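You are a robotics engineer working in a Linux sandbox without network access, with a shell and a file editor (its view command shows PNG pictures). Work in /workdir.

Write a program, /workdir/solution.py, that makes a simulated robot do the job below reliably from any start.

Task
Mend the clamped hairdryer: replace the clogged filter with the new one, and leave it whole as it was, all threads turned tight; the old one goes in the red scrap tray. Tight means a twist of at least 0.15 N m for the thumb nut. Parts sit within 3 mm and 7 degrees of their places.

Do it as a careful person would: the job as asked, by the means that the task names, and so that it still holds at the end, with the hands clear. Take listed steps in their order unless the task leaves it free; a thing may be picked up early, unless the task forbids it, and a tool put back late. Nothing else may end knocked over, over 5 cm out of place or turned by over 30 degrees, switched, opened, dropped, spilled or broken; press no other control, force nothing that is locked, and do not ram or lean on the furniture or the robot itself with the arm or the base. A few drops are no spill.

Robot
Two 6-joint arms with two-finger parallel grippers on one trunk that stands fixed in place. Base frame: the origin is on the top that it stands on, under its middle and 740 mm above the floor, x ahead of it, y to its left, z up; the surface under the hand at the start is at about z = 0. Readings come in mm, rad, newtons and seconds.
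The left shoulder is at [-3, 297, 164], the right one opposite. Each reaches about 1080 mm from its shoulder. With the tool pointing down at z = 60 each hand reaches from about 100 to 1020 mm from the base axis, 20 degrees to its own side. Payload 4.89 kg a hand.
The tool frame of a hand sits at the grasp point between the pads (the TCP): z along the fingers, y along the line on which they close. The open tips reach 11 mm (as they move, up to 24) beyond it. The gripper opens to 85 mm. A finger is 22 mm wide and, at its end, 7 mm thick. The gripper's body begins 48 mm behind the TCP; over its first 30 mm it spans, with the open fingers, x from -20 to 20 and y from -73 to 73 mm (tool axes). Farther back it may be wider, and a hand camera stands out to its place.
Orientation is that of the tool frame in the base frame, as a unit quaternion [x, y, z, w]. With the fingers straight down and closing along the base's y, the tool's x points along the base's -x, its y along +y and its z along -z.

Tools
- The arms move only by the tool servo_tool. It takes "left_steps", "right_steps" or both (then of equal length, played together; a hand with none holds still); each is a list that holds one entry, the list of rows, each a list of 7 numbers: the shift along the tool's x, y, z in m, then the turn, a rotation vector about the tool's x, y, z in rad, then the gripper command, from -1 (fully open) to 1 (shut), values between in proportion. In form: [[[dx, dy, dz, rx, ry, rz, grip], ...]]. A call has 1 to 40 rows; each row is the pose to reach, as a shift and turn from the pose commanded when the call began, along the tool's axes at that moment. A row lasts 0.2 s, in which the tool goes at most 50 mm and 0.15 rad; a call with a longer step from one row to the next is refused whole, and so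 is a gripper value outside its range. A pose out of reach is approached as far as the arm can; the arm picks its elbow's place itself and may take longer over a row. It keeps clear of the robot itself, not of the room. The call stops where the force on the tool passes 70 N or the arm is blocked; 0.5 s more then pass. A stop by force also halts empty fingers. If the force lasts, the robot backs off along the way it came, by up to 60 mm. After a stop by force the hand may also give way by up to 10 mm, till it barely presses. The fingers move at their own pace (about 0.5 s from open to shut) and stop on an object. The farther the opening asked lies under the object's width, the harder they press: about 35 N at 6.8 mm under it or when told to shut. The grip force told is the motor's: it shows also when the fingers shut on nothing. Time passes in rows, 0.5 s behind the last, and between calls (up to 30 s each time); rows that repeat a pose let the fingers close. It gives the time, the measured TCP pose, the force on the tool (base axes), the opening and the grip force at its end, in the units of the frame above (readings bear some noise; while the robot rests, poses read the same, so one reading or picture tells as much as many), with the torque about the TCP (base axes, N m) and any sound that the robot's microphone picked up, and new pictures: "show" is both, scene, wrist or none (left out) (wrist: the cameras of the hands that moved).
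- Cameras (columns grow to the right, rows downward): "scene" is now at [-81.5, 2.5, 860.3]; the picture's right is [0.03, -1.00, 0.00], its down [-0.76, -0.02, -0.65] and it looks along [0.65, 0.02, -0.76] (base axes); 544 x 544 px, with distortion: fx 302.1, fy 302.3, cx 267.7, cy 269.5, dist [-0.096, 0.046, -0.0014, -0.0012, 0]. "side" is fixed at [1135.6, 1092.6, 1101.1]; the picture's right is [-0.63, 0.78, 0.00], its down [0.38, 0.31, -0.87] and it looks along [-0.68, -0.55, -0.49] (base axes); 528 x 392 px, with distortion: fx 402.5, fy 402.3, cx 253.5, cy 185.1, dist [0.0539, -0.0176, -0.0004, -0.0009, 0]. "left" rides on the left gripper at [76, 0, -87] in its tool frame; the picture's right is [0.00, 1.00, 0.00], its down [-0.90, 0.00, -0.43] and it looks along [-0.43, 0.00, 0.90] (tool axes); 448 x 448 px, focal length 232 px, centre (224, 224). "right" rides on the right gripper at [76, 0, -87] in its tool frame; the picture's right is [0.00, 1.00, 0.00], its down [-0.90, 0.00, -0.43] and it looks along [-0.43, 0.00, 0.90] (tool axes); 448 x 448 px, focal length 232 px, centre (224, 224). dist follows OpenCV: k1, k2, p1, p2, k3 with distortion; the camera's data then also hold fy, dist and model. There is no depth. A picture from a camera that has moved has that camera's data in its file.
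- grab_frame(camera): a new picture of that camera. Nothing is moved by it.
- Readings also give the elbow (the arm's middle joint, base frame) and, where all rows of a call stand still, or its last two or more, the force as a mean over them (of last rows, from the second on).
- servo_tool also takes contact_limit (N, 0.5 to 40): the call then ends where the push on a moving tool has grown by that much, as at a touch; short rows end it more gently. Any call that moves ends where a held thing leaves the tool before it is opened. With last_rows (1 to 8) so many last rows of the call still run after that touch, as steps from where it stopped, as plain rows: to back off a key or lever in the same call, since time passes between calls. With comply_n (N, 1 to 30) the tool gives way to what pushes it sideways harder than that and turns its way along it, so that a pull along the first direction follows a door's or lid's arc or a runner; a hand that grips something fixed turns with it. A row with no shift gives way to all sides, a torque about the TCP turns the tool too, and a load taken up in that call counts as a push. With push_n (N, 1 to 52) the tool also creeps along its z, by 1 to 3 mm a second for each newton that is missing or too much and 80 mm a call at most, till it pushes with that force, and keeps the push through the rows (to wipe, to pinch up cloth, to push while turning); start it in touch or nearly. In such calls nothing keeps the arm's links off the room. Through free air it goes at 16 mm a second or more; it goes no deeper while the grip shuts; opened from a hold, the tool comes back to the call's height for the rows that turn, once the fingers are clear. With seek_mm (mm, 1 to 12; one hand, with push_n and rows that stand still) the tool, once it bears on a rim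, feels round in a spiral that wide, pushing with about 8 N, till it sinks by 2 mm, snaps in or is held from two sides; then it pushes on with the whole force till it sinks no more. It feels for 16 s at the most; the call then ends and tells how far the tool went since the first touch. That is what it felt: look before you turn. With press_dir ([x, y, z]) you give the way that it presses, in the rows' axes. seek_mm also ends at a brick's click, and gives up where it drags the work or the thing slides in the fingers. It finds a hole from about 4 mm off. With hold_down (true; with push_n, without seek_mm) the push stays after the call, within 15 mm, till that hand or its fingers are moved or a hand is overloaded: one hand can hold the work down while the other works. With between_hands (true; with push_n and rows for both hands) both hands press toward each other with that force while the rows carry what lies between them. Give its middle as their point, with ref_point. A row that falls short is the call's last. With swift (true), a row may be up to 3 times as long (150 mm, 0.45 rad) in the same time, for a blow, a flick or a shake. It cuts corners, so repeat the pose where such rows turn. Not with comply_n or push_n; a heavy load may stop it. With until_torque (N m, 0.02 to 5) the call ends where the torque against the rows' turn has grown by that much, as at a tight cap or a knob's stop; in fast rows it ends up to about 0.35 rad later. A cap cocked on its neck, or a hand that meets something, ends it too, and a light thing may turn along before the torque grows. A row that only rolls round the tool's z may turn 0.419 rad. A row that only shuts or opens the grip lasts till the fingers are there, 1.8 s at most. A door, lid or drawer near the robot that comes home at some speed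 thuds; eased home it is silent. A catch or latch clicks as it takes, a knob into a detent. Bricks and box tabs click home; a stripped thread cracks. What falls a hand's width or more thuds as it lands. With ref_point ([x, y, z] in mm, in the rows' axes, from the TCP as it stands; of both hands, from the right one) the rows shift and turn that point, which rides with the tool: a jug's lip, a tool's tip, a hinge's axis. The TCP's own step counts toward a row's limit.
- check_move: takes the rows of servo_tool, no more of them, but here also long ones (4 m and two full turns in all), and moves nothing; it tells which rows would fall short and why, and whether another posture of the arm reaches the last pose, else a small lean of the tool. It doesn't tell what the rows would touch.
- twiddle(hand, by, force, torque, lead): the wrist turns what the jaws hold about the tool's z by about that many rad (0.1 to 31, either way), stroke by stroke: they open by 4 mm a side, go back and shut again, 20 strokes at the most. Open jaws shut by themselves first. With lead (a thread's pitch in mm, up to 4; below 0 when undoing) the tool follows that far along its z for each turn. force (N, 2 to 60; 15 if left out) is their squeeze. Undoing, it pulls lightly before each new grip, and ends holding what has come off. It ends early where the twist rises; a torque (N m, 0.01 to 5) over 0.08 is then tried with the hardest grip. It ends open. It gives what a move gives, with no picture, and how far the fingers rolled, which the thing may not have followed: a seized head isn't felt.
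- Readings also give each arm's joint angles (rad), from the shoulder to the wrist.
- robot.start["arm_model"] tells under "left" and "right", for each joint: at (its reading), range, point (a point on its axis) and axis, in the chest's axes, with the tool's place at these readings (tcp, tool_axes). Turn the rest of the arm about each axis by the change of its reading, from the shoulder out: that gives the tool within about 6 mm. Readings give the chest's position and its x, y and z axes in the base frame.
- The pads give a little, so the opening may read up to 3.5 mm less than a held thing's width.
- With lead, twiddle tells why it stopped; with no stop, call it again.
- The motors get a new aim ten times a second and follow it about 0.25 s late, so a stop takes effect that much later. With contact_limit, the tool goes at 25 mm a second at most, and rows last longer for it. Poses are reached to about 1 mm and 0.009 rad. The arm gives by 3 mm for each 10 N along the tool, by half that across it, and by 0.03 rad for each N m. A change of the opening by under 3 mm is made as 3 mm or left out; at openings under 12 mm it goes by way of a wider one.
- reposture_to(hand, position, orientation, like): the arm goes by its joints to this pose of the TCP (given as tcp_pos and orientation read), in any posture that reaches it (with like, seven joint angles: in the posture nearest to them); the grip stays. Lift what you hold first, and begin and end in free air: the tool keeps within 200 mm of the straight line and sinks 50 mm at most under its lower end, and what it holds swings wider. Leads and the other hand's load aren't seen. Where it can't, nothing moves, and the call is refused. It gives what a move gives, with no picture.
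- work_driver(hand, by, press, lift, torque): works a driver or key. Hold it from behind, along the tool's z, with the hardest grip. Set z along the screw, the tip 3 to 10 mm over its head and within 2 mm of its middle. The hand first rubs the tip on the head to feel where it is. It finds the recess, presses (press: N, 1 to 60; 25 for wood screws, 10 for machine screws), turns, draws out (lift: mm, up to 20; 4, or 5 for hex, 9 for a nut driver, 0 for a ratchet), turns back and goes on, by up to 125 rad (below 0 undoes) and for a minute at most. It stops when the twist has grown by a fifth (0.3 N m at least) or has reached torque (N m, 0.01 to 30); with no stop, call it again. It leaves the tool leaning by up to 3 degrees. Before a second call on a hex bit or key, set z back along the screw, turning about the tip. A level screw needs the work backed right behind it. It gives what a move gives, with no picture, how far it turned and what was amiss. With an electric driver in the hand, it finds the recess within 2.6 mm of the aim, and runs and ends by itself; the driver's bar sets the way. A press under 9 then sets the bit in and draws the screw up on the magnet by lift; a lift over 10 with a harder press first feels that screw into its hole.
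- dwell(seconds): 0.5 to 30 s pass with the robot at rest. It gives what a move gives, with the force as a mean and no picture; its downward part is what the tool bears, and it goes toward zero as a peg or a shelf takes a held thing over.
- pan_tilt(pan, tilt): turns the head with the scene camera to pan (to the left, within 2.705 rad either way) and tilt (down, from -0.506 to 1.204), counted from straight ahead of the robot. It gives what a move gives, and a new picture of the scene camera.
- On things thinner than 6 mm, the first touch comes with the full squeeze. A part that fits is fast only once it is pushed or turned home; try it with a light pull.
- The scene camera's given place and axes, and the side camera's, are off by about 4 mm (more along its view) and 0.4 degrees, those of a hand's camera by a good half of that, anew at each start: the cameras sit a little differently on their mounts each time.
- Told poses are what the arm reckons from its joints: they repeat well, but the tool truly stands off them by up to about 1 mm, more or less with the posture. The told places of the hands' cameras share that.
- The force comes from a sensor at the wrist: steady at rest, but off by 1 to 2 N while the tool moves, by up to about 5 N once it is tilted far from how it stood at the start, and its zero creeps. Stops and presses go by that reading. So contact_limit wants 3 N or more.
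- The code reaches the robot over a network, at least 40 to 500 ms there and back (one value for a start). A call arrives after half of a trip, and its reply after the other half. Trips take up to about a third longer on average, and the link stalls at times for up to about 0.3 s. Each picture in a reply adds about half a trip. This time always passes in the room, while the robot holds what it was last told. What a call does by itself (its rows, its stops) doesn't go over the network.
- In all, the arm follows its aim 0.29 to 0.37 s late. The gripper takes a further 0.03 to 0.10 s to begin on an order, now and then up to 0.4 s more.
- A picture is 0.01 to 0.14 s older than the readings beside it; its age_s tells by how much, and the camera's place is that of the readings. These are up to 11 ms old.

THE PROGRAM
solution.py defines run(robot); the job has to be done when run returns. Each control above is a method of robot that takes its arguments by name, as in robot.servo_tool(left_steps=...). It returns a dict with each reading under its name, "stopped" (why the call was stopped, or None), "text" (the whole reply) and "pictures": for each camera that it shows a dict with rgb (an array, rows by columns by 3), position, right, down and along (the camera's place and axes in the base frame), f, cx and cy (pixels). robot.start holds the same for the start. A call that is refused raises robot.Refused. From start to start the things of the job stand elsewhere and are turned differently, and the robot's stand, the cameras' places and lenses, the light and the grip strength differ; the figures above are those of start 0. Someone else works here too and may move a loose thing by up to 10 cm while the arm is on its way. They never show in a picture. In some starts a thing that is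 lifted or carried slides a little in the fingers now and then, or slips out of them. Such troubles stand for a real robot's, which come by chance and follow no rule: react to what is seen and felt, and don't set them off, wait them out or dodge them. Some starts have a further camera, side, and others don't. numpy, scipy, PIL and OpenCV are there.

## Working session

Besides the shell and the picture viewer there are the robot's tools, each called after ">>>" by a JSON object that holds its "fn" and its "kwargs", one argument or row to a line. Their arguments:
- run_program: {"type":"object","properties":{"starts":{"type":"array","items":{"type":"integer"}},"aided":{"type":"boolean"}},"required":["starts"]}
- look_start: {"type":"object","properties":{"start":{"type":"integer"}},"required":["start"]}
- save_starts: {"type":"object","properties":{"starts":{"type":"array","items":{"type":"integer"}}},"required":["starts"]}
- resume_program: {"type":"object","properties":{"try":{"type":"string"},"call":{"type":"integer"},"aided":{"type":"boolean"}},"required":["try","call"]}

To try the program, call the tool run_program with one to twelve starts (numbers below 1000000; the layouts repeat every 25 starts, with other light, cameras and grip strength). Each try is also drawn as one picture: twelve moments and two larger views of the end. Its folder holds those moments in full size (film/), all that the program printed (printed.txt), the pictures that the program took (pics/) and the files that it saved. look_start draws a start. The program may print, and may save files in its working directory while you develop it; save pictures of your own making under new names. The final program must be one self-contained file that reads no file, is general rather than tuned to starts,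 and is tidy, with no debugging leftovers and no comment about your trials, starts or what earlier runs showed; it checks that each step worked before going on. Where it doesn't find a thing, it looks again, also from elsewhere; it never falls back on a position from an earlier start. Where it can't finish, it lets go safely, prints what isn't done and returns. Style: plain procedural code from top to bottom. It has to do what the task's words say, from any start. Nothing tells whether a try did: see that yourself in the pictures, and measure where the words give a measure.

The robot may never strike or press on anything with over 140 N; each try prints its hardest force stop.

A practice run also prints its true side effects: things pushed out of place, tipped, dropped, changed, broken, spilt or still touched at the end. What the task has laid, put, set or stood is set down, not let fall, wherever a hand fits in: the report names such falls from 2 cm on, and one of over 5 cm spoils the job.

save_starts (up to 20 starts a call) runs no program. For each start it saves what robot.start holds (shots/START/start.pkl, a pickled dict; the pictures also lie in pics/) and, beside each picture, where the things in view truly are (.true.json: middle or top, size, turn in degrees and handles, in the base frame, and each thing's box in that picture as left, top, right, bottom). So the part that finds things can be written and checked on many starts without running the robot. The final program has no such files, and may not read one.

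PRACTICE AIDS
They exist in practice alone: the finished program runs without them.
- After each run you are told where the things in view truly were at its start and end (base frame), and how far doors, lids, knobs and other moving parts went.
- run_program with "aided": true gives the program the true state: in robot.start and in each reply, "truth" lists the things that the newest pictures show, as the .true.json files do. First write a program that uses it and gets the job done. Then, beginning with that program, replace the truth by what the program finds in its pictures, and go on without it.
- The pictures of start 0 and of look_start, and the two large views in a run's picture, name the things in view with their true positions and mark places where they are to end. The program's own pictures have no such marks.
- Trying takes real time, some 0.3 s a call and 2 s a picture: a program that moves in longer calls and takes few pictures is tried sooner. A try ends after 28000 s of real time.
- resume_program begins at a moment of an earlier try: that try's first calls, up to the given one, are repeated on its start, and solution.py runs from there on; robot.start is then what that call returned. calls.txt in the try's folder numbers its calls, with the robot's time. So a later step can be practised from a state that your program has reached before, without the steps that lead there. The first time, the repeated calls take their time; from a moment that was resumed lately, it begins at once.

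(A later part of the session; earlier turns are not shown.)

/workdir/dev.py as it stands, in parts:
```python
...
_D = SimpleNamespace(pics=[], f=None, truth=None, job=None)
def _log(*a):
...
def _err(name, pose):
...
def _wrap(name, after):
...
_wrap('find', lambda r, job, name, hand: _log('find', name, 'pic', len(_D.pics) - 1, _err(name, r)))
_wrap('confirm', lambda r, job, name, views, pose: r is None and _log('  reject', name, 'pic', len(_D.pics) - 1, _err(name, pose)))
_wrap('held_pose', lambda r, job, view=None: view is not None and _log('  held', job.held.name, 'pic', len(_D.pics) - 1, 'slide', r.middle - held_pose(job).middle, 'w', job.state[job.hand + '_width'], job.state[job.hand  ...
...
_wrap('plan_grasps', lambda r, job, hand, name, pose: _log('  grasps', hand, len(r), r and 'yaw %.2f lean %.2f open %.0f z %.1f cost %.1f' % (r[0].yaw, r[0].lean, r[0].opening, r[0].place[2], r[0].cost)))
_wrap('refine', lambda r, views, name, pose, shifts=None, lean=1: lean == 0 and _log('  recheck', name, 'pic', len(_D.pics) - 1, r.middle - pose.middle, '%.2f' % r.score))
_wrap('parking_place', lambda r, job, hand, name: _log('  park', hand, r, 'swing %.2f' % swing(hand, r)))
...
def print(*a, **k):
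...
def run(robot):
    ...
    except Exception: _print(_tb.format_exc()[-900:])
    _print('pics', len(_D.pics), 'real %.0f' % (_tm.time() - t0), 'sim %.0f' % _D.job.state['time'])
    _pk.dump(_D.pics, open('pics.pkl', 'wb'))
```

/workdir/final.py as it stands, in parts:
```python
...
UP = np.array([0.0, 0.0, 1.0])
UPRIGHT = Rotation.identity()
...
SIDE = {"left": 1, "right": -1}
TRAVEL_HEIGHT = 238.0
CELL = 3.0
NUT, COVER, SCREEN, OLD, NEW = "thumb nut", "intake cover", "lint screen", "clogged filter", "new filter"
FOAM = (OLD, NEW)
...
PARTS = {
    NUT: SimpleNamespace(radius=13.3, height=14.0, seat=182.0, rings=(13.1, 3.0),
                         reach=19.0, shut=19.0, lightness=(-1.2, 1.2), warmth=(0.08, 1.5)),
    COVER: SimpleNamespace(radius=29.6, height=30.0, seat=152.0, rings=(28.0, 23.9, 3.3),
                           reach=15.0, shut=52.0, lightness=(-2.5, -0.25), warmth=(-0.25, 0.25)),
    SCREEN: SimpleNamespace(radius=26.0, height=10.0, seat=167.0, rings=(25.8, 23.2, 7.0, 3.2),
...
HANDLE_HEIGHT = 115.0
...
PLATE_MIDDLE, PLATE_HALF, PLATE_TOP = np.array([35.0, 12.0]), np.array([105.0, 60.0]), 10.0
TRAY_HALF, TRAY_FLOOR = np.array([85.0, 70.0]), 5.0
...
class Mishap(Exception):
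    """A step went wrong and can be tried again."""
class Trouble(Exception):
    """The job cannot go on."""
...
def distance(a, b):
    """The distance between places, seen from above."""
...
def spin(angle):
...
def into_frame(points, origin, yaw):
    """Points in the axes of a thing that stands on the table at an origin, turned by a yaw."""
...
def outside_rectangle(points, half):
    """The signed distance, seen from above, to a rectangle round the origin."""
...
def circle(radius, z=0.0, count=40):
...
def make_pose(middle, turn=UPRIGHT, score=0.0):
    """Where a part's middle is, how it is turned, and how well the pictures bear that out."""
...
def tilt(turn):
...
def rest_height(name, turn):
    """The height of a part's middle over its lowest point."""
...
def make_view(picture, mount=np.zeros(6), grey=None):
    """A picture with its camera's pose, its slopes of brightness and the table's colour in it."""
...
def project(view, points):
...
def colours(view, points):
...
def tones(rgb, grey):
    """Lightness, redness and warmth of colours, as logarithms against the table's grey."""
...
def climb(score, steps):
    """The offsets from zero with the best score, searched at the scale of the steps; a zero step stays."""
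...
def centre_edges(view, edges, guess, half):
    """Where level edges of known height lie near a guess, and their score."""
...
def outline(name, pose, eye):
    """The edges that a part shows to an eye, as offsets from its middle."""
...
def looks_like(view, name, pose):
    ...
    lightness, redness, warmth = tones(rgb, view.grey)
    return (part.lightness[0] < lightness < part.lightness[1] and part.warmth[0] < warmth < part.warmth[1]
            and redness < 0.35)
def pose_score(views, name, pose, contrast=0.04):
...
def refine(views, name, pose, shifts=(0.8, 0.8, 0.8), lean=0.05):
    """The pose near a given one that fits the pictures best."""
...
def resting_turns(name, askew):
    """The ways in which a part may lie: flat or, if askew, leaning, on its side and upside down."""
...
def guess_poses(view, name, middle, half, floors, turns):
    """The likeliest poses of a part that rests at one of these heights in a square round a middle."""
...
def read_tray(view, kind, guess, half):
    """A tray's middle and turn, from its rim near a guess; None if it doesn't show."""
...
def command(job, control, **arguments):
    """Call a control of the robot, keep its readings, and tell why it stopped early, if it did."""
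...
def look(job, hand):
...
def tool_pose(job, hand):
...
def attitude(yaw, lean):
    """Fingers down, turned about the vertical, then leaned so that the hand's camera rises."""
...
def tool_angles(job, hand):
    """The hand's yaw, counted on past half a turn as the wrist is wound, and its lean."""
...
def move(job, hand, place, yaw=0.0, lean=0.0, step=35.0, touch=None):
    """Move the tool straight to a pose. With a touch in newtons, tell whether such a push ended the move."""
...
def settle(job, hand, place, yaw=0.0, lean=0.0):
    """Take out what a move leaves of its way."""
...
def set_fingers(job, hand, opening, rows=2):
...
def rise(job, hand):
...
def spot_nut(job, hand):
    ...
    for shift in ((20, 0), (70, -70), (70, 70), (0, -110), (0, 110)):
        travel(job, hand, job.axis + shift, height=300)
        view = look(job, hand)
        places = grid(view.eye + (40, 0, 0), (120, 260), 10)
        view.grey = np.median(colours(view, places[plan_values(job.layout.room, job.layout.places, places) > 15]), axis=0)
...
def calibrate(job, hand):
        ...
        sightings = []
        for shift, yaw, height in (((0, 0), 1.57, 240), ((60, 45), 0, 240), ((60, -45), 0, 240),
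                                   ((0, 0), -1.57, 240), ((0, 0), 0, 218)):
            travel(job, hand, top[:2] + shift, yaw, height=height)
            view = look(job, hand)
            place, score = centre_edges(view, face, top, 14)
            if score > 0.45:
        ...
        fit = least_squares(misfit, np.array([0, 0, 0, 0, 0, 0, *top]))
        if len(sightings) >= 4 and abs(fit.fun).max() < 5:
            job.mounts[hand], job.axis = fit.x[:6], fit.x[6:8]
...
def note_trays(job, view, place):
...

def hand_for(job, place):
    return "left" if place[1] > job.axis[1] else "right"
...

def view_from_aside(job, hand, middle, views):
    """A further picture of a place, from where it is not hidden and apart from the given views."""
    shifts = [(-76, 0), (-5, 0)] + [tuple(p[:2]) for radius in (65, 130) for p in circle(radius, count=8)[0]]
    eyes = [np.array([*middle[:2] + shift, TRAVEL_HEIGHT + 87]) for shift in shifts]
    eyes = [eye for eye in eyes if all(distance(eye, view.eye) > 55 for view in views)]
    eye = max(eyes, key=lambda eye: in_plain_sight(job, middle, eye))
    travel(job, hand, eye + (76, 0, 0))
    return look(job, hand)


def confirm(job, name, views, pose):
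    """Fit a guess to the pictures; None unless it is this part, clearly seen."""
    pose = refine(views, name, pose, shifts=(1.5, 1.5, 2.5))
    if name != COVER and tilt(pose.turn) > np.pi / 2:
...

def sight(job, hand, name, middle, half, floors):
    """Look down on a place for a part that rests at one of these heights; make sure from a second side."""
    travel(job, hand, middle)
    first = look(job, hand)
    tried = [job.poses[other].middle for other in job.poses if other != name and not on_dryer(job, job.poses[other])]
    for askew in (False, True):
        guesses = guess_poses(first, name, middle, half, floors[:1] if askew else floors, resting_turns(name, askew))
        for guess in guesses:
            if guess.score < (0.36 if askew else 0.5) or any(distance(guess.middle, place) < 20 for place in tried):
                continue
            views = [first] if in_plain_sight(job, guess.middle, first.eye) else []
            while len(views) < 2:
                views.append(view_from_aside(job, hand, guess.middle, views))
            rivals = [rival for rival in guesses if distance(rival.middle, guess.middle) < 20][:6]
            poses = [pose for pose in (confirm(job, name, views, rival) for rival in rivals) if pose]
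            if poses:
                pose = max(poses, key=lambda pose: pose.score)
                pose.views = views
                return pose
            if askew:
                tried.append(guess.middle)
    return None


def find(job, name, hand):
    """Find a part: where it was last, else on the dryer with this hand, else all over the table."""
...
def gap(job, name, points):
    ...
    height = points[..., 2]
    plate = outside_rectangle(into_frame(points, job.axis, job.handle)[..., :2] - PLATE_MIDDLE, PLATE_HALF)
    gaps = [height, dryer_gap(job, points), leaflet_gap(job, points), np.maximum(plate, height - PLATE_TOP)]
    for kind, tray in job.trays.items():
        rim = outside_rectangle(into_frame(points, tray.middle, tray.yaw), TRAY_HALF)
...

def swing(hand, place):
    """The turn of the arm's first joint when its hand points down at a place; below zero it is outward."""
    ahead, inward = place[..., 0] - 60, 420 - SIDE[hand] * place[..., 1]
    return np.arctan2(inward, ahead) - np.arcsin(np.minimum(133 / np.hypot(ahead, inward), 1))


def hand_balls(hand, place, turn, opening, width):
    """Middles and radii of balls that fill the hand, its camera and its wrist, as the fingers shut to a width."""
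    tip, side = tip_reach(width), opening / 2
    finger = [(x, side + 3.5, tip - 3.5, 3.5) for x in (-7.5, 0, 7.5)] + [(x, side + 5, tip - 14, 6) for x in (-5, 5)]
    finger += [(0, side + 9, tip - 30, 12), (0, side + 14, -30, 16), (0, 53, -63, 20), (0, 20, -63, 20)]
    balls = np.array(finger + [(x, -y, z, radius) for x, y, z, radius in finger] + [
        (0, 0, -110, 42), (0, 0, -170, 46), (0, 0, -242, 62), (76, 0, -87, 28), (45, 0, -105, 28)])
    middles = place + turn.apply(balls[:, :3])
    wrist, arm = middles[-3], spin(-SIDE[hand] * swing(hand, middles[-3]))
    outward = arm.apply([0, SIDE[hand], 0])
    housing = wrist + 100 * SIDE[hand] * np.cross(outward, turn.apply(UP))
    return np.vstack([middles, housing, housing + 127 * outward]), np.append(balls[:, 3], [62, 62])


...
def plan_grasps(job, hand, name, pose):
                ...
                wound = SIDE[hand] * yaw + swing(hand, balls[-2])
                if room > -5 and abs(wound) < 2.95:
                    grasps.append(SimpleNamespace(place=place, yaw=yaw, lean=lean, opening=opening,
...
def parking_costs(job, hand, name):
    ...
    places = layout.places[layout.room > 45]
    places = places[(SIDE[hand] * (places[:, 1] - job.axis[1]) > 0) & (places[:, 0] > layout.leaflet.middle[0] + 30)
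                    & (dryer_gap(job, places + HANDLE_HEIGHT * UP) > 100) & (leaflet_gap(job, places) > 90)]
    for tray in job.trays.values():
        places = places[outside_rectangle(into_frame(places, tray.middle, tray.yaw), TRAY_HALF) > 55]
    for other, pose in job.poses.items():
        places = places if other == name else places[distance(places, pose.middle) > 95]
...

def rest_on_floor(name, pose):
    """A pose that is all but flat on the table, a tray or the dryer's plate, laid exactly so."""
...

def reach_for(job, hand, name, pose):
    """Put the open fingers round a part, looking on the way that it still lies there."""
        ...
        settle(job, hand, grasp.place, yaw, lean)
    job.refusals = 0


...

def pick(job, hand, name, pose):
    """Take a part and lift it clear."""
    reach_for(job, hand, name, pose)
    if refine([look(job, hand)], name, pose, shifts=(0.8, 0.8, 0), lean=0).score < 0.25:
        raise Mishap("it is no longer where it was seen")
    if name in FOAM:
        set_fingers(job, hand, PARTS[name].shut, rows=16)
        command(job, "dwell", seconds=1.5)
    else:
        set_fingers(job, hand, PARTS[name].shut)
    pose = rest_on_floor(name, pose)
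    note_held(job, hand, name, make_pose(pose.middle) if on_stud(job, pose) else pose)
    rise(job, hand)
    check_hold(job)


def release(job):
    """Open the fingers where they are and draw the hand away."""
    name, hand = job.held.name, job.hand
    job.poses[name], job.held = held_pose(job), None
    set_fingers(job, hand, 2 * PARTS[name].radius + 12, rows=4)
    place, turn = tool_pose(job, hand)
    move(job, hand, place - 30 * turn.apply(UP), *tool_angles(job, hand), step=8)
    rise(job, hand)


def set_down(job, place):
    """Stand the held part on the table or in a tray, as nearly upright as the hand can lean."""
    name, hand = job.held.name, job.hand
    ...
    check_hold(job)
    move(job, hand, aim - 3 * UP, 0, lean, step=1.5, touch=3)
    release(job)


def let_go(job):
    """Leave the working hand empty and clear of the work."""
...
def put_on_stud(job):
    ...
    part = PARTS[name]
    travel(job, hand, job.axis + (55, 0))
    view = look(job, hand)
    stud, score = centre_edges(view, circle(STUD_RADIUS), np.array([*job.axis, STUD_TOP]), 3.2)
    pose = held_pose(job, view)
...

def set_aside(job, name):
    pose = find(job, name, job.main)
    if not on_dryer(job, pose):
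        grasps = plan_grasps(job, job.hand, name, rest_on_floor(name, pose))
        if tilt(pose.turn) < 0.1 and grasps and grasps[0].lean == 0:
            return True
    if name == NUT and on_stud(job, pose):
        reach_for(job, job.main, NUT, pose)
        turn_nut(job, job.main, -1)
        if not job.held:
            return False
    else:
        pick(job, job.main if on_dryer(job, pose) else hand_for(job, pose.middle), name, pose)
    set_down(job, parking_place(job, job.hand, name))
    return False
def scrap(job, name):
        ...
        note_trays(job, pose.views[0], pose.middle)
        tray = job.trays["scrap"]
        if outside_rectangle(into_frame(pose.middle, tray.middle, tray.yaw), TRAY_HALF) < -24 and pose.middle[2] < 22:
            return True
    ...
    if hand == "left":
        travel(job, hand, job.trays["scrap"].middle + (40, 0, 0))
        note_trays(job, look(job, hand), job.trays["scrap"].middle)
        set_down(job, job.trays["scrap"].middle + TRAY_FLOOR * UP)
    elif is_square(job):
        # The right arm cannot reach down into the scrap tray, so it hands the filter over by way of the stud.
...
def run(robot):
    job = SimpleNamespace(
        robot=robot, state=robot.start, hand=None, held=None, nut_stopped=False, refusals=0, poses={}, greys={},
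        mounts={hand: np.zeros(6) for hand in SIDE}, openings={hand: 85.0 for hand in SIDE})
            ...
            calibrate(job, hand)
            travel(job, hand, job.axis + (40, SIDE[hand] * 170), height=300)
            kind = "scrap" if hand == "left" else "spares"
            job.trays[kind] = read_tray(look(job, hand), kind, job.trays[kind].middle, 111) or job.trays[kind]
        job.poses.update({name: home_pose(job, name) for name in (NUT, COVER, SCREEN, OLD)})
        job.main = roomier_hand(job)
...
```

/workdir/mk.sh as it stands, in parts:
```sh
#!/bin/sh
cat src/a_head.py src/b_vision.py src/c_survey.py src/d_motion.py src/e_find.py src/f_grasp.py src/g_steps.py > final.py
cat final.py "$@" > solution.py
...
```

View /workdir/v/a.png

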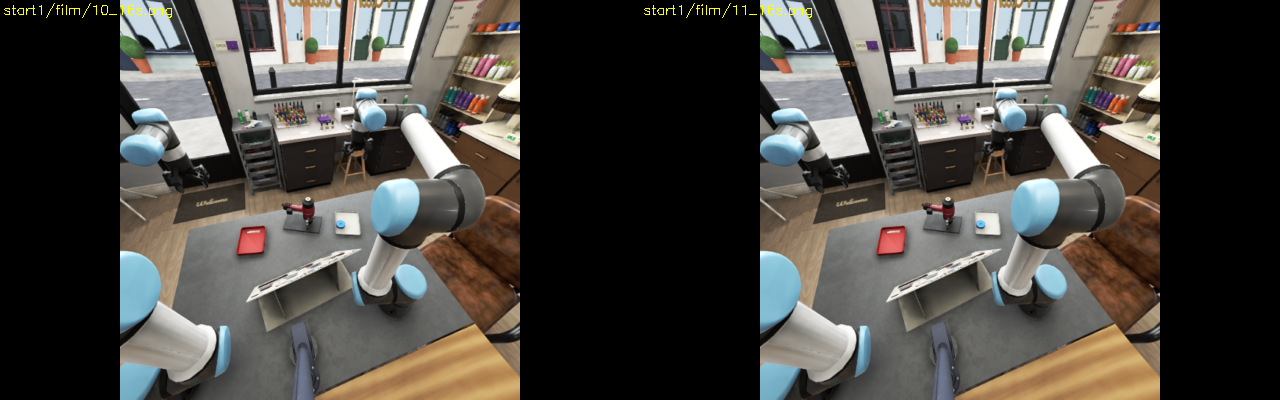

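```bash
cd /workdir && grep -v reject runs/013_start2/dev.txt | sed -n '19,50p' | cut -c1-170; cat > t9.py <<'EOF'
from final import *
from geo import load,STARTS
import glob,json
def arm(hand,place):
    s=SIDE[hand]; q=swing(hand,place); R=spin(-s*q); fwd=R.apply([1,0,0]); inn=R.apply([0,-s,0])
    base=np.array([60,420*s,164.]); w=place+242*UP-100*fwd-127*inn
    d=w-base; r=d@fwd; D=np.hypot(r,d[2]); el=np.arctan2(d[2],r)+np.arccos(np.clip((425**2+D*D-392**2)/(2*425*D),-1,1))
    e=425*(np.cos(el)*fwd+np.sin(el)*UP)
    return D,np.linspace(base+138*inn,base+138*inn+e,30),np.linspace(base+e,w,30)
def lgap(T,P):
    t=T['dryer leaflet']; l=into_frame(P,t['centre'],np.radians(t['yaw']-90))
    B=np.array([[96-192*k,y,265*k] for k in np.linspace(0,1,20) for y in np.linspace(-210,210,43)]+[[-96,y,z] for y in np.linspace(-210,210,43) for z in (0,)])
    return np.linalg.norm(l[:,None]-B,axis=-1).min()
for i in STARTS:
    s,T=load(i); A=np.array(T['thumb nut']['centre']); o=[]
    for h in SIDE:
        for z in (176,238,300):
            D,u,f=arm(h,np.r_[A[:2],z]); o.append('%d'%D+('/%d'%lgap(T,u) if 'dryer leaflet' in T else ''))
    print(i,A[:2].astype(int),*o,end=' | ')
s,T=load(1); D,u,f=arm('left',np.array([640,-215,240.])); print('\nblocked',D,lgap(T,u))
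EOF
python t9.py
```

```text
 310.7 find thumb nut pic 33 [ 440.4 -128.3    5.2] tilt 6.6 sc 0.93 ERR [-1.6  0.7 -1.8] ttilt 0
 310.7   grasps right 536 yaw 0.00 lean 0.00 open 41 z 27.2 cost 0.4
 310.7   tray spares (array([ 544.2, -299.2]), 3) [([547.0, -301.0, 6.0], 94.0)]
 310.7   grasps right 536 yaw 0.00 lean 0.00 open 41 z 27.2 cost 0.4
 317.9   recheck thumb nut pic 34 [ 2.5 -0.3  0. ] 0.91
 323.9   recheck thumb nut pic 35 [ 3.  -0.5  0. ] 0.86
 329.9   park right [ 441. -129.    0.] swing 0.37
 366.9 find thumb nut pic 46 [ 441.6 -128.6    4. ] tilt 4.7 sc 0.90 ERR [-0.4  0.4 -3. ] ttilt 0
 366.9   grasps right 511 yaw 0.00 lean 0.00 open 41 z 26.0 cost 0.1
 372.9 find intake cover pic 48 [551.3  13.6 166.5] tilt 1.6 sc 0.56 ERR [ 0.3  0.6 -0.5] ttilt 0
 372.9   grasps right 1 yaw 0.00 lean 0.00 open 73 z 181.5 cost 0.0
 375.6   recheck intake cover pic 49 [ 0.1 -0.2  0. ] 0.57
 381.7   recheck intake cover pic 50 [ 0.3 -0.3  0. ] 0.66
 386.4   park right [ 591. -135.    0.] swing 0.27
 394.6     servo_tool right [ 591.1 -134.8   29.7] F [0.2, 0.1, 1.0] T [0.04, 0.04, 0.01] w 59.2 20.4  stopped in row 16 (right hand): the force on the tool changed by as
 403.4 find intake cover pic 52 [ 591.3 -133.2   13.7] tilt 6.3 sc 0.69 ERR [ 0.3  1.8 -1.3] ttilt 0
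 403.4   grasps right 623 yaw -0.79 lean 0.00 open 73 z 28.7 cost -1.0
 403.4   tray spares (array([ 547., -298.]), 2) [([547.0, -301.0, 6.0], 94.0)]
 403.4   grasps right 623 yaw -0.79 lean 0.00 open 73 z 28.7 cost -1.0
 410.2   recheck intake cover pic 53 [ 1.3 -1.1  0. ] 0.76
 416.2   recheck intake cover pic 54 [ 1.8 -1.3  0. ] 0.65
 422.1   park right [ 591. -135.    0.] swing 0.27
 438.5 find intake cover pic 56 [ 593.5 -133.1   13.8] tilt 7.6 sc 0.69 ERR [ 0.5  1.9 -1.2] ttilt 0
 438.5   grasps right 65 yaw 0.74 lean 0.00 open 73 z 26.3 cost -1.1
 438.5   tray spares (array([ 545.9, -290.9]), 3) [([547.0, -301.0, 6.0], 94.0)]
 438.5   grasps right 65 yaw 0.74 lean 0.00 open 73 z 26.3 cost -1.1
 444.6   recheck intake cover pic 57 [ 1.4 -0.3  0. ] 0.71
 450.8   recheck intake cover pic 58 [2.6 0.6 0. ] 0.61
 456.8   park right [ 591. -135.    0.] swing 0.27
 464.6     servo_tool right [ 593.2 -134.4   29.4] F [-0.1, -0.2, 0.6] T [0.04, -0.02, 0.0] w 58.7 20.9  stopped in row 15 (right hand): the force on the tool changed by 
 474.1 find intake cover pic 60 [ 592.8 -133.3   12.2] tilt 3.9 sc 0.67 ERR [-0.2  1.7 -2.8] ttilt 0
 474.1   grasps right 629 yaw 0.00 lean 0.00 open 73 z 27.2 cost -1.1
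0 [555 -61] 630/171 658/178 690/180 558/183 588/190 624/194 | 1 [ 580 -179] 727/108 751/110 779/106 523/102 556/108 593/111 | 2 [551  13] 582 611 645 597 626 659 | 3 [424  47] 477 512 553 540 572 608 | 5 [604  33] 609/119 637/126 670/128 647/183 673/190 705/192 | 6 [532 -49] 607 636 668 547 579 615 | 7 [524 -46] 600 629 662 543 575 611 | 8 [506 -81] 612 640 673 511 545 583 | 9 [641 -69] 695/94 720/98 749/98 620/168 647/175 680/178 | 10 [ 548 -151] 687/133 713/138 742/138 509/100 542/105 580/108 | 11 [ 457 -151] 635 662 694 441 479 522 | 12 [612 -26] 648/98 675/103 706/105 619/174 647/180 679/183 | 13 [486 -82] 601 629 663 497 531 570 | 14 [584 -61] 650/185 677/192 708/195 579/88 609/93 643/95 | 15 [546 -83] 639/146 666/152 697/154 539/152 571/156 608/159 | 16 [643 101] 606/108 635/114 668/116 716/189 741/193 769/189 | 17 [ 545 -166] 696/196 721/202 751/201 500/69 534/74 573/77 | 18 [520  54] 536/147 568/154 605/157 603/195 631/202 664/206 | 19 [498  71] 511 544 583 600 629 662 | 20 [552  19] 579/127 609/132 643/135 602/115 630/121 663/124 | 21 [552 -16] 600/113 628/119 662/121 581/100 610/106 644/109 | 22 [532 -21] 589/134 618/140 652/142 564/151 594/158 629/161 | 23 [562   4] 595 624 657 599 628 662 | 24 [485   3] 543 574 611 547 578 614 | 
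blocked 814.3257124120473 65.3010899926737
```

```bash
cd /workdir && cat > dv.py <<'EOF'
import pickle,sys,time
from final import *
from mont import mont
np.set_printoptions(precision=2,suppress=True,linewidth=200)
def P(run): return pickle.load(open(f'runs/{run}/pics.pkl','rb'))
def V(e): return make_view(e['pic'],e['mount'],e['grey'])
def T(e,name):
    for t in e['truth'] or []:
        if t['name']==name: return t
def crop(e,c,half=45,out=300):
    v=V(e); uv=project(v,np.array(c,float)); s=np.linalg.norm(project(v,np.array(c,float)+half*v.axes[:,0])-uv)
    k=out/(2*s); M=np.array([[k,0,out/2-k*uv[0]],[0,k,out/2-k*uv[1]]])
    im=cv2.warpAffine(e['pic']['rgb'][...,::-1].copy(),M,(out,out),flags=cv2.INTER_CUBIC)
    return im,(lambda X:(project(v,X)@M[:,:2].T+M[:,2]))
def show(run,idx,cols=4,scale=0.8):
    p=P(run); mont([p[i]['pic']['rgb'][...,::-1].copy() for i in idx],'v/a.png',cols,scale,labels=['%d t=%.0f'%(i,p[i]['t']) for i in idx])
EOF
python - <<'EOF'
from dv import *
p=P('013_start2')
for i in (23,24,32,33,34):
    e=p[i]; v=V(e); c=np.array(T(e,NUT)['centre'])
    rgb=np.median(colours(v,c+circle(8,7)[0]),axis=0); t0=time.time()
    g=guess_poses(v,NUT,c+[3,5,0],132,[4],[UPRIGHT])
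    print(i,rgb,e['grey'],np.array(tones(rgb,v.grey)),[(x.middle,round(float(x.score),2)) for x in g[:1]],pose_score([v],NUT,refine([v],NUT,make_pose(c))),'%.1f'%(time.time()-t0))
show('013_start2',[23,33,51,len(p)-3])
EOF
grep -v reject runs/013_start2/dev.txt | grep "find lint" | cut -c1-120 | head -5
```

```text
23 [250.51 255.   254.84] [158.55 162.   170.76] [ 0.42 -0.05  0.05] [(array([ 308.01, -129.99,   11.  ]), 0.35)] 0.92769086 0.1
24 [217.81 195.17 146.72] [158.55 162.   170.76] [ 0.11 -0.2   0.45] [(array([ 435.52, -127.56,   11.  ]), 0.79)] 0.8653701 0.1
32 [236.64 241.89 231.08] [158.55 162.   170.76] [ 0.35 -0.1   0.09] [(array([ 438.26, -126.25,   11.  ]), 0.87)] 0.925642 0.1
33 [246.26 252.13 254.13] [158.55 162.   170.76] [ 0.41 -0.04  0.04] [(array([ 307.02, -130.98,   11.  ]), 0.33)] 0.93678916 0.1
34 [233.07 204.43 140.  ] [158.55 162.   170.76] [ 0.13 -0.26  0.56] [(array([ 439.19, -128.75,   11.  ]), 0.91)] 0.916827 0.3
 478.2 find lint screen pic 62 [550.3  13.5 172.2] tilt 1.5 sc 0.75 ERR [-0.7  0.5  0.2] ttilt 0
 506.3 find lint screen pic 66 [ 371.2 -363.1    6.2] tilt 3.7 sc 0.83 ERR [-1.8  0.9  1.2] ttilt 0
 539.0 find lint screen pic 70 [ 373.5 -363.1    1.3] tilt 2.8 sc 0.85 ERR [-1.5  0.9 -3.7] ttilt 0
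 573.7 find lint screen pic 74 [ 372.5 -362.1    2.3] tilt 1.9 sc 0.86 ERR [-1.5  0.9 -2.7] ttilt 0
 608.6 find lint screen pic 78 [ 372.1 -362.2    2.7] tilt 1.4 sc 0.84 ERR [-0.9  0.8 -2.3] ttilt 0
```

View /workdir/v/a.png

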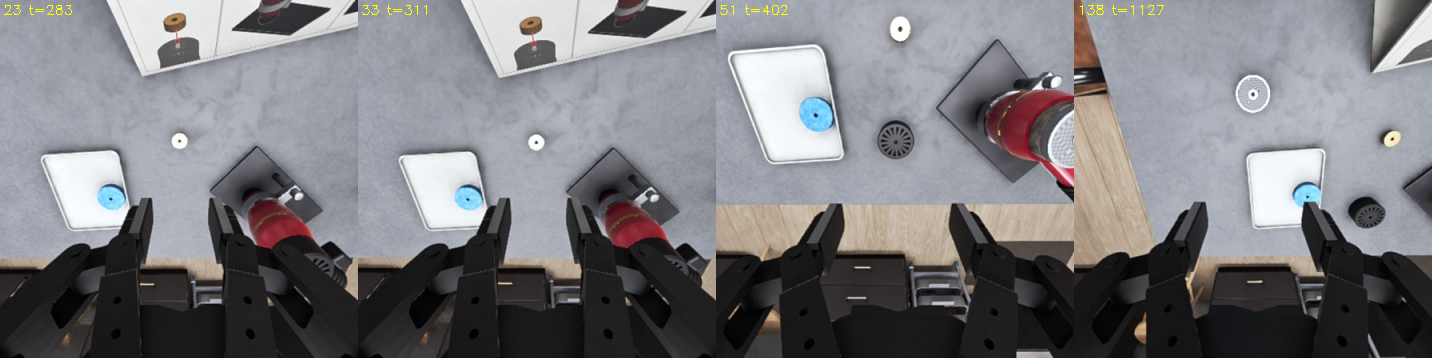

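```bash
cd /workdir && cat > ed.py <<'EOF'
import re
def sub(f,old,new,cnt=1):
    p='src/'+f+'.py' if not f.endswith('.py') else f; s=open(p).read()
    assert s.count(old)>=1,(f,old[:60]); open(p,'w').write(s.replace(old,new) if cnt==0 else s.replace(old,new,cnt))
def fn(f,name,new):
    """replace a whole top-level function"""
    p='src/'+f+'.py'; s=open(p).read()
    m=re.search(r'^def '+name+r'\(.*?(?=^\S|\Z)',s[0:],re.S|re.M) if False else None
    i=s.index('\ndef '+name+'(')+1; m=re.search(r'\n\n\n(?=\S)',s[i:]); j=i+m.end() if m else len(s)
    new=new.strip('\n'); open(p,'w').write(s[:i]+((new+('\n\n\n' if m else '\n')) if new else '')+s[j:])
EOF
python - <<'EOF'
from ed import *
sub('b_vision','''    return (part.lightness[0] < lightness''','''    if name in (NUT, SCREEN) and rgb.max() > 228 and warmth > -0.15:
        return True  # metal that mirrors a lamp
    return (part.lightness[0] < lightness''')
fn('b_vision','refine','''
def refine(views, name, pose):
    """The pose near a given one that fits several pictures best."""
    def moved(offsets):
        return make_pose(pose.middle + offsets[:3], pose.turn * Rotation.from_rotvec(offsets[3:]))

    twist = 0.03 * (name == COVER)
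    if twist:
        pose = max((moved(np.array([0, 0, 0, 0, 0, k * np.pi / 64])) for k in range(8)),
                   key=lambda other: pose_score(views, name, other, 0.12))
    for scale in (1.0, 0.4):
        steps = scale * np.array([1.5, 1.5, 2.5, 0.06, 0.06, twist])
        pose = moved(climb(lambda offsets: pose_score(views, name, moved(offsets), 0.12), steps))
    pose.score = pose_score(views, name, pose)
    return pose


def recentre(view, name, pose, half):
    """A pose shifted on the level to where one picture shows the part."""
    middle, score = centre_edges(view, outline(name, pose, view.eye), pose.middle, half)
    return make_pose(middle, pose.turn, score)
''')
fn('f_grasp','swing','')
sub('a_head','TRAVEL_HEIGHT = 238.0','SHOULDERS = {hand: np.array([60.0, 420.0 * side, 164.0]) for hand, side in SIDE.items()}\nSTRETCH = 765.0\nTRAVEL_HEIGHT = 238.0')
open('src/d_motion.py','a').write('''

def swing(hand, place):
    """The turn of the arm's first joint when its wrist is over a place; below zero it is outward."""
    ahead, left, _ = np.moveaxis(place - SHOULDERS[hand], -1, 0)
    return np.arctan2(-SIDE[hand] * left, ahead) - np.arcsin(np.minimum(133 / np.hypot(ahead, left), 1))


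def within_reach(hand, place, height=TRAVEL_HEIGHT):
    """A place for the hand, drawn in so far that the elbow stays bent and the upper arm high."""
    shoulder = SHOULDERS[hand]
    farthest = np.hypot(100 + np.sqrt(STRETCH ** 2 - (height + 242 - shoulder[2]) ** 2), 133)
    return shoulder[:2] + (place[:2] - shoulder[:2]) * min(1, farthest / distance(place, shoulder))


def look_from(job, hand, place, yaw=0.0, height=TRAVEL_HEIGHT):
    travel(job, hand, within_reach(hand, place, height), yaw, height=height)
    return look(job, hand)
''')
sub('e_find','''        travel(job, hand, job.axis + shift, height=300)
        view = look(job, hand)
''','''        view = look_from(job, hand, job.axis + shift, height=300)
''')
sub('e_find','''        for shift, yaw, height in (((0, 0), 1.57, 240), ((60, 45), 0, 240), ((60, -45), 0, 240),
                                   ((0, 0), -1.57, 240), ((0, 0), 0, 218)):
            travel(job, hand, top[:2] + shift, yaw, height=height)
            view = look(job, hand)
''','''        for shift, yaw, height in (((0, 0), 0, 300), ((0, 0), 1.57, 240), ((50, 60), 0, 240), ((50, -60), 0, 240),
                                   ((0, 0), -1.57, 240), ((0, 0), 0, 218)):
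            view = look_from(job, hand, top[:2] + shift, yaw, height)
''')
sub('e_find','len(sightings) >= 4','len(sightings) >= 5')
fn('e_find','view_from_aside','''
def view_from_aside(job, hand, middle, views):
    """A further picture of a place, from where it is not hidden and apart from the given views."""
    back = np.array([76.0, 0.0])  # from the TCP to the hand's camera
    shifts = [-back, (0, 0)] + [point[:2] for radius in (65, 130) for point in circle(radius, count=8)[0]]
    eyes = [np.array([*within_reach(hand, middle[:2] + shift + back) - back, TRAVEL_HEIGHT + 87]) for shift in shifts]
    eyes = [eye for eye in eyes if all(distance(eye, view.eye) > 55 for view in views)]
    return look_from(job, hand, max(eyes, key=lambda eye: in_plain_sight(job, middle, eye))[:2] + back)
''')
sub('e_find','refine(views, name, pose, shifts=(1.5, 1.5, 2.5))','refine(views, name, pose)')
fn('e_find','sight','''
def sight(job, hand, name, middle, half, floors):
    """Look down on a place for a part that rests at one of these heights; make sure from a second side."""
    first = look_from(job, hand, middle)
    others = [pose.middle for other, pose in job.poses.items() if other != name and not on_dryer(job, pose)]
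    for askew in (False, True):
        guesses = guess_poses(first, name, middle, half, floors[:1] if askew else floors, resting_turns(name, askew))
        guesses = [guess for guess in guesses if guess.score > (0.4 if askew else 0.5)
                   and leaflet_gap(job, guess.middle) > -10 and all(distance(guess.middle, place) > 20 for place in others)]
        for _ in range(3):
            if not guesses:
                break
            place = guesses[0].middle
            views = [first] if in_plain_sight(job, place, first.eye) else []
            while len(views) < 2:
                views.append(view_from_aside(job, hand, place, views))
            rivals = [confirm(job, name, views, guess) for guess in
                      [guess for guess in guesses if distance(guess.middle, place) < 20][:6]]
            if any(rivals):
                pose = max(filter(None, rivals), key=lambda rival: rival.score)
                pose.views = views
                return pose
            guesses = [guess for guess in guesses if distance(guess.middle, place) >= 20]
    return None
''')
sub('e_find','''def hand_for(job, place):''','''def in_tray(job, kind, place, margin=0.0):
    tray = job.trays[kind]
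    return outside_rectangle(into_frame(place, tray.middle, tray.yaw), TRAY_HALF) < -margin


def off_plate(job, points):
    return outside_rectangle(into_frame(points, job.axis, job.handle)[..., :2] - PLATE_MIDDLE, PLATE_HALF)


def laid(job, name, pose, slack):
    """A pose that is within a slack of resting squarely on what is under it, made exactly so."""
    lean, hinge = tilt(pose.turn), np.cross(UP, pose.turn.apply(UP))
    square = np.pi / 2 * np.round(lean / (np.pi / 2))
    turn = Rotation.from_rotvec((square - lean) * hinge / max(np.linalg.norm(hinge), 1e-9)) * pose.turn
    if on_dryer(job, pose):
        floor = PARTS[name].seat
    elif any(in_tray(job, kind, pose.middle) for kind in job.trays):
        floor = TRAY_FLOOR
    else:
        floor = PLATE_TOP if off_plate(job, pose.middle) < 0 else 0.0
    height = floor + rest_height(name, turn)
    if abs(square - lean) < slack and abs(height - pose.middle[2]) < 24 * slack:
        return make_pose([*pose.middle[:2], height], turn, pose.score)
    return make_pose(pose.middle, turn, pose.score) if on_stud(job, pose) else pose


def hand_for(job, place):''')
sub('f_grasp','''    plate = outside_rectangle(into_frame(points, job.axis, job.handle)[..., :2] - PLATE_MIDDLE, PLATE_HALF)
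    gaps = [height, dryer_gap(job, points), leaflet_gap(job, points), np.maximum(plate, height - PLATE_TOP)]
''','''    gaps = [height, dryer_gap(job, points), leaflet_gap(job, points), np.maximum(off_plate(job, points), height - PLATE_TOP)]
''')
sub('f_grasp','if room > -5 and abs(wound) < 2.95:','if room > -5 and abs(wound) < 2.95 and np.linalg.norm(balls[-1] - SHOULDERS[hand]) < STRETCH + 20:')
sub('f_grasp','''    for tray in job.trays.values():
        places = places[outside_rectangle(into_frame(places, tray.middle, tray.yaw), TRAY_HALF) > 55]
''','''    for kind in job.trays:
        places = places[~in_tray(job, kind, places, -55)]
''')
sub('f_grasp','''(places[:, 0] > layout.leaflet.middle[0] + 30)
                    & (dryer_gap(job, places + HANDLE_HEIGHT * UP) > 100) & (leaflet_gap(job, places) > 90)]''','''(dryer_gap(job, places + HANDLE_HEIGHT * UP) > 100)
                    & (into_frame(places, layout.leaflet.middle, layout.leaflet.yaw)[:, 0] > 30) & (leaflet_gap(job, places) > 90)]''')
fn('g_steps','rest_on_floor','')
fn('g_steps','reach_for','''
def choose_grasp(job, hand, name, pose):
    """The plainest grasp or, after the fingers have met something, another."""
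    grasps = plan_grasps(job, hand, name, pose)
    if not grasps:
        raise Trouble(f"the hand has no room to take the {name} where it lies")
    return grasps[min(7 * job.bumps, len(grasps) - 1)]


def approach(job, hand, grasp, from_above):
    """Bring the open hand in line with a grasp, a little short of it."""
    ahead = attitude(grasp.yaw, grasp.lean).apply(UP)
    job.openings[hand] = grasp.opening
    if from_above:
        entry = grasp.place - 110 * ahead
        travel(job, hand, entry, grasp.yaw, grasp.lean)
        if entry[2] < TRAVEL_HEIGHT:
            move(job, hand, entry, grasp.yaw, grasp.lean, step=25)
    move(job, hand, grasp.place - 40 * ahead, grasp.yaw, grasp.lean, step=15)


def reach_for(job, hand, name, pose):
    """Put the open fingers round a part, and tell its pose as seen from close by."""
    views = pose.views
    if not on_dryer(job, pose):
        note_trays(job, views[0], pose.middle)
    pose = laid(job, name, pose, 0.1 if on_dryer(job, pose) else 0.22)
    first = choose_grasp(job, hand, name, pose)
    approach(job, hand, first, True)

    view = look(job, hand)
    pose = recentre(view, name, pose, 6)
    if pose.score < 0.3:
        raise Mishap("it is no longer where it was seen")
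    pose = recentre(view, name, laid(job, name, refine([view, *views], name, pose), 0.1), 2.4)
    grasp = choose_grasp(job, hand, name, pose)
    approach(job, hand, grasp, abs(grasp.yaw - first.yaw) + abs(grasp.lean - first.lean) > 0.3)
    if not move(job, hand, grasp.place, grasp.yaw, grasp.lean, step=4, touch=5):
        settle(job, hand, grasp.place, grasp.yaw, grasp.lean)
        return pose
    place, turn = tool_pose(job, hand)
    if np.linalg.norm(place - grasp.place) > 2.5:
        job.bumps += 1
        raise Mishap("the fingers met something on the way")
    move(job, hand, place - 1.5 * turn.apply(UP), grasp.yaw, grasp.lean)
    return pose
''')
fn('g_steps','pick','''
def pick(job, hand, name, pose):
    """Take a part and lift it clear."""
    pose = reach_for(job, hand, name, pose)
    if recentre(look(job, hand), name, pose, 3).score < 0.25:
        raise Mishap("it is no longer where it was seen")
    if name in FOAM:
        set_fingers(job, hand, PARTS[name].shut, rows=16)
        command(job, "dwell", seconds=1.5)
    else:
        set_fingers(job, hand, PARTS[name].shut)
    note_held(job, hand, name, pose)
    job.bumps = 0
    rise(job, hand)
    check_hold(job)
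''')
fn('g_steps','release','''
def release(job):
    """Open the fingers where they are and draw the hand back a little."""
    name, hand = job.held.name, job.hand
    job.poses[name], job.held = held_pose(job), None
    set_fingers(job, hand, 2 * PARTS[name].radius + 12, rows=4)
    place, turn = tool_pose(job, hand)
    move(job, hand, place - 35 * turn.apply(UP), *tool_angles(job, hand), step=8)
''')
sub('g_steps','''    """Stand the held part on the table or in a tray, as nearly upright as the hand can lean."""''','''    """Stand the held part down as nearly upright as the hand can lean; tell whether it is then seen flat there."""''')
sub('g_steps','''    move(job, hand, aim - 3 * UP, 0, lean, step=1.5, touch=3)
    release(job)
''','''    move(job, hand, aim - 3 * UP, 0, lean, step=1.5, touch=3)
    release(job)
    pose = recentre(look(job, hand), name, make_pose(place + PARTS[name].height / 2 * UP), 4)
    return lean == 0 and pose.score > 0.5
''')
sub('g_steps','''    travel(job, hand, job.axis + (55, 0))
    view = look(job, hand)
''','''    view = look_from(job, hand, job.axis + (55, 0))
''')
fn('g_steps','set_aside','''
def set_aside(job, name):
    pose = find(job, name, job.main)
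    if not on_dryer(job, pose) and tilt(pose.turn) < 0.22 and not in_tray(job, "scrap", pose.middle):
        return True
    if name == NUT and on_stud(job, pose):
        reach_for(job, job.main, NUT, pose)
        turn_nut(job, job.main, -1)
        if not job.held:
            return False
    else:
        pick(job, job.main if on_dryer(job, pose) else hand_for(job, pose.middle), name, pose)
    return set_down(job, parking_place(job, job.hand, name))
''')
sub('g_steps','''        tray = job.trays["scrap"]
        if outside_rectangle(into_frame(pose.middle, tray.middle, tray.yaw), TRAY_HALF) < -24 and pose.middle[2] < 22:''','''        if in_tray(job, "scrap", pose.middle, 24) and pose.middle[2] < 22:''')
sub('g_steps','''        travel(job, hand, job.trays["scrap"].middle + (40, 0, 0))
        note_trays(job, look(job, hand), job.trays["scrap"].middle)
        set_down(job, job.trays["scrap"].middle + TRAY_FLOOR * UP)
    elif is_square(job):''','''        note_trays(job, look_from(job, hand, job.trays["scrap"].middle + (60, 0, 0)), job.trays["scrap"].middle)
        return set_down(job, job.trays["scrap"].middle + TRAY_FLOOR * UP)
    if is_square(job):''')
sub('g_steps','job.refusals = 0\n    for _','job.bumps = 0\n    for _'); sub('g_steps','refusals=0','bumps=0')
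sub('g_steps','''            travel(job, hand, job.axis + (40, SIDE[hand] * 170), height=300)
            kind = "scrap" if hand == "left" else "spares"
            job.trays[kind] = read_tray(look(job, hand), kind, job.trays[kind].middle, 111) or job.trays[kind]
''','''            place = job.trays["scrap" if hand == "left" else "spares"].middle
            note_trays(job, look_from(job, hand, place + (60, 0, 0)), place)
''')
sub('dev.py',"_wrap('refine', lambda r, views, name, pose, shifts=None, lean=1: lean == 0 and _log('  recheck', name, 'pic', len(_D.pics) - 1, r.middle - pose.middle, '%.2f' % r.score))",
"_wrap('recentre', lambda r, view, name, pose, half: _log('  recheck', half, name, 'pic', len(_D.pics) - 1, r.middle - pose.middle, _err(name, r)))")
sub('dev.py',"_wrap('confirm', lambda r, job, name, views, pose: r is None and","_wrap('confirm', lambda r, job, name, views, pose: r is None and")
sub('dev.py',"'real %.0f' % (_tm.time() - t0),","'real %.0f cpu %.0f' % (_tm.time() - t0, _tm.process_time()),")
EOF
./mk.sh dev.py; grep -n "refusals\|rest_on_floor" final.py; python t5.py | tr ';' '\n' | awk '{printf "%s %s %s | ", $1,$2,$3}'
```

```text
1197 final.py
0 l -0.29 | 1 l -0.08 | 2 r -0.33 | 3 r -0.10 | 5 r -0.27 | 6 r -0.21 | 7 l -0.26 | 8 r -0.32 | 9 l -0.28 | 10 l -0.13 | 11 l -0.19 | 12 r -0.20 | 13 l -0.19 | 14 r -0.22 | 15 r -0.31 | 16 r -0.07 | 17 l -0.14 | 18 r -0.18 | 19 r -0.08 | 20 r -0.23 | 21 r -0.31 | 22 r -0.32 | 23 r -0.26 | 24 r -0.35 |    | 
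```

>>> {"fn": "run_program", "kwargs": {
  "starts": [1,2,3],
  "aided": true
}}

```text
start 1: the program ran to its end; ended at 891 s after 391 calls; force stops 0; side effects: none; picture: runs/014_start1/film.png
truly, at the start (base frame, mm): clamped hairdryer middle [584.0, -142.0, 95.0], turned 65.0 degrees; new filter middle [505.0, -346.0, 12.0], turned -20.0 degrees; lint screen middle [580.0, -179.0, 172.0], turned 65.0 degrees; intake cover middle [580.0, -179.0, 167.0], turned 65.0 degrees; thumb nut middle [580.0, -179.0, 189.0], turned 65.0 degrees; red scrap tray top [545.0, 151.0, 5.0], turned 79.0 degrees; spares tray middle [508.0, -390.0, 6.0], turned 70.0 degrees; red scrap tray middle [545.0, 151.0, 11.0], turned 79.0 degrees; dryer leaflet middle [226.0, -67.0, 133.0], turned 99.0 degrees
truly, at the end (base frame, mm): clamped hairdryer middle [584.0, -142.0, 95.0], turned 65.0 degrees; new filter middle [580.0, -179.0, 160.0], turned -45.0 degrees; lint screen middle [580.0, -180.0, 172.0], turned 102.0 degrees; intake cover middle [580.0, -180.0, 167.0], turned 57.0 degrees; thumb nut middle [580.0, -179.0, 189.0], turned 93.0 degrees; clogged filter middle [544.0, 154.0, 12.0], turned 66.0 degrees; red scrap tray top [545.0, 151.0, 5.0], turned 79.0 degrees; spares tray middle [514.0, -390.0, 6.0], turned 75.0 degrees; red scrap tray middle [545.0, 151.0, 11.0], turned 79.0 degrees
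truly, parts that move: pink aftercare box lid turns from 90 (shut) to 0 (open) degrees: 0 at the start, 0 to 0 on the way, 0 at the end; pink aftercare box lid flap turns from 90 (shut) to 0 (open) degrees: 0 at the start, 0 to 0 on the way, 0 at the end
The new filter: it slipped out of the fingers. Trying again.
The lint screen: it slipped out of the fingers. Trying again.
The lint screen: it is no longer where it was seen. Trying again.
The intake cover: its hole did not find the stud. Trying again.
The hairdryer is mended.
pics 95 real 1139 cpu 26 sim 891

start 2: the program ran to its end; ended at 792 s after 330 calls; force stops 0; side effects: none; picture: runs/014_start2/film.png
truly, at the start (base frame, mm): clamped hairdryer middle [565.0, 48.0, 95.0], turned 50.0 degrees; new filter middle [551.0, -260.0, 12.0], turned -75.0 degrees; lint screen middle [551.0, 13.0, 172.0], turned 50.0 degrees; intake cover middle [551.0, 13.0, 167.0], turned 50.0 degrees; thumb nut middle [551.0, 13.0, 189.0], turned 50.0 degrees; red scrap tray top [478.0, 299.0, 5.0], turned 99.0 degrees; spares tray middle [547.0, -301.0, 6.0], turned 94.0 degrees; red scrap tray middle [478.0, 299.0, 11.0], turned 99.0 degrees
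truly, at the end (base frame, mm): clamped hairdryer middle [564.0, 47.0, 95.0], turned 49.0 degrees; new filter middle [551.0, 12.0, 160.0], turned -74.0 degrees; intake cover middle [550.0, 12.0, 167.0], turned 37.0 degrees; thumb nut middle [550.0, 12.0, 189.0], turned 32.0 degrees; clogged filter middle [476.0, 299.0, 12.0], turned 47.0 degrees; red scrap tray top [478.0, 299.0, 5.0], turned 99.0 degrees; spares tray middle [546.0, -303.0, 6.0], turned 93.0 degrees; red scrap tray middle [478.0, 299.0, 11.0], turned 99.0 degrees
truly, parts that move: pink aftercare box lid flap turns from 90 (shut) to 0 (open) degrees: 0 at the start, 0 to 0 on the way, 0 at the end; pink aftercare box lid turns from 90 (shut) to 0 (open) degrees: 0 at the start, 0 to 0 on the way, 0 at the end; pink aftercare box back wall turns from 90 (shut) to 0 (open) degrees: -0 at the start, -0 to -0 on the way, -0 at the end
The hairdryer is mended.
pics 80 real 1135 cpu 22 sim 792

start 3: the program ran to its end; ended at 776 s after 323 calls; force stops 0; side effects: none; picture: runs/014_start3/film.png
truly, at the start (base frame, mm): clamped hairdryer middle [420.0, 84.0, 95.0], turned 77.0 degrees; new filter middle [467.0, -148.0, 12.0], turned -102.0 degrees; lint screen middle [424.0, 47.0, 172.0], turned 77.0 degrees; intake cover middle [424.0, 47.0, 167.0], turned 77.0 degrees; thumb nut middle [424.0, 47.0, 189.0], turned 77.0 degrees; red scrap tray top [478.0, 348.0, 5.0], turned 69.0 degrees; spares tray middle [492.0, -147.0, 6.0], turned 69.0 degrees; red scrap tray middle [478.0, 348.0, 11.0], turned 69.0 degrees
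truly, at the end (base frame, mm): clamped hairdryer middle [421.0, 83.0, 95.0], turned 77.0 degrees; new filter middle [425.0, 47.0, 160.0], turned -105.0 degrees; intake cover middle [425.0, 46.0, 167.0], turned 78.0 degrees; thumb nut middle [425.0, 46.0, 189.0], turned -104.0 degrees; clogged filter middle [478.0, 351.0, 12.0], turned 75.0 degrees; red scrap tray top [478.0, 348.0, 5.0], turned 69.0 degrees; red scrap tray middle [478.0, 348.0, 11.0], turned 69.0 degrees; spares tray middle [492.0, -147.0, 6.0], turned 69.0 degrees; dryer leaflet middle [216.0, 87.0, 133.0], turned 93.0 degrees
The hairdryer is mended.
pics 80 real 1049 cpu 23 sim 776
```

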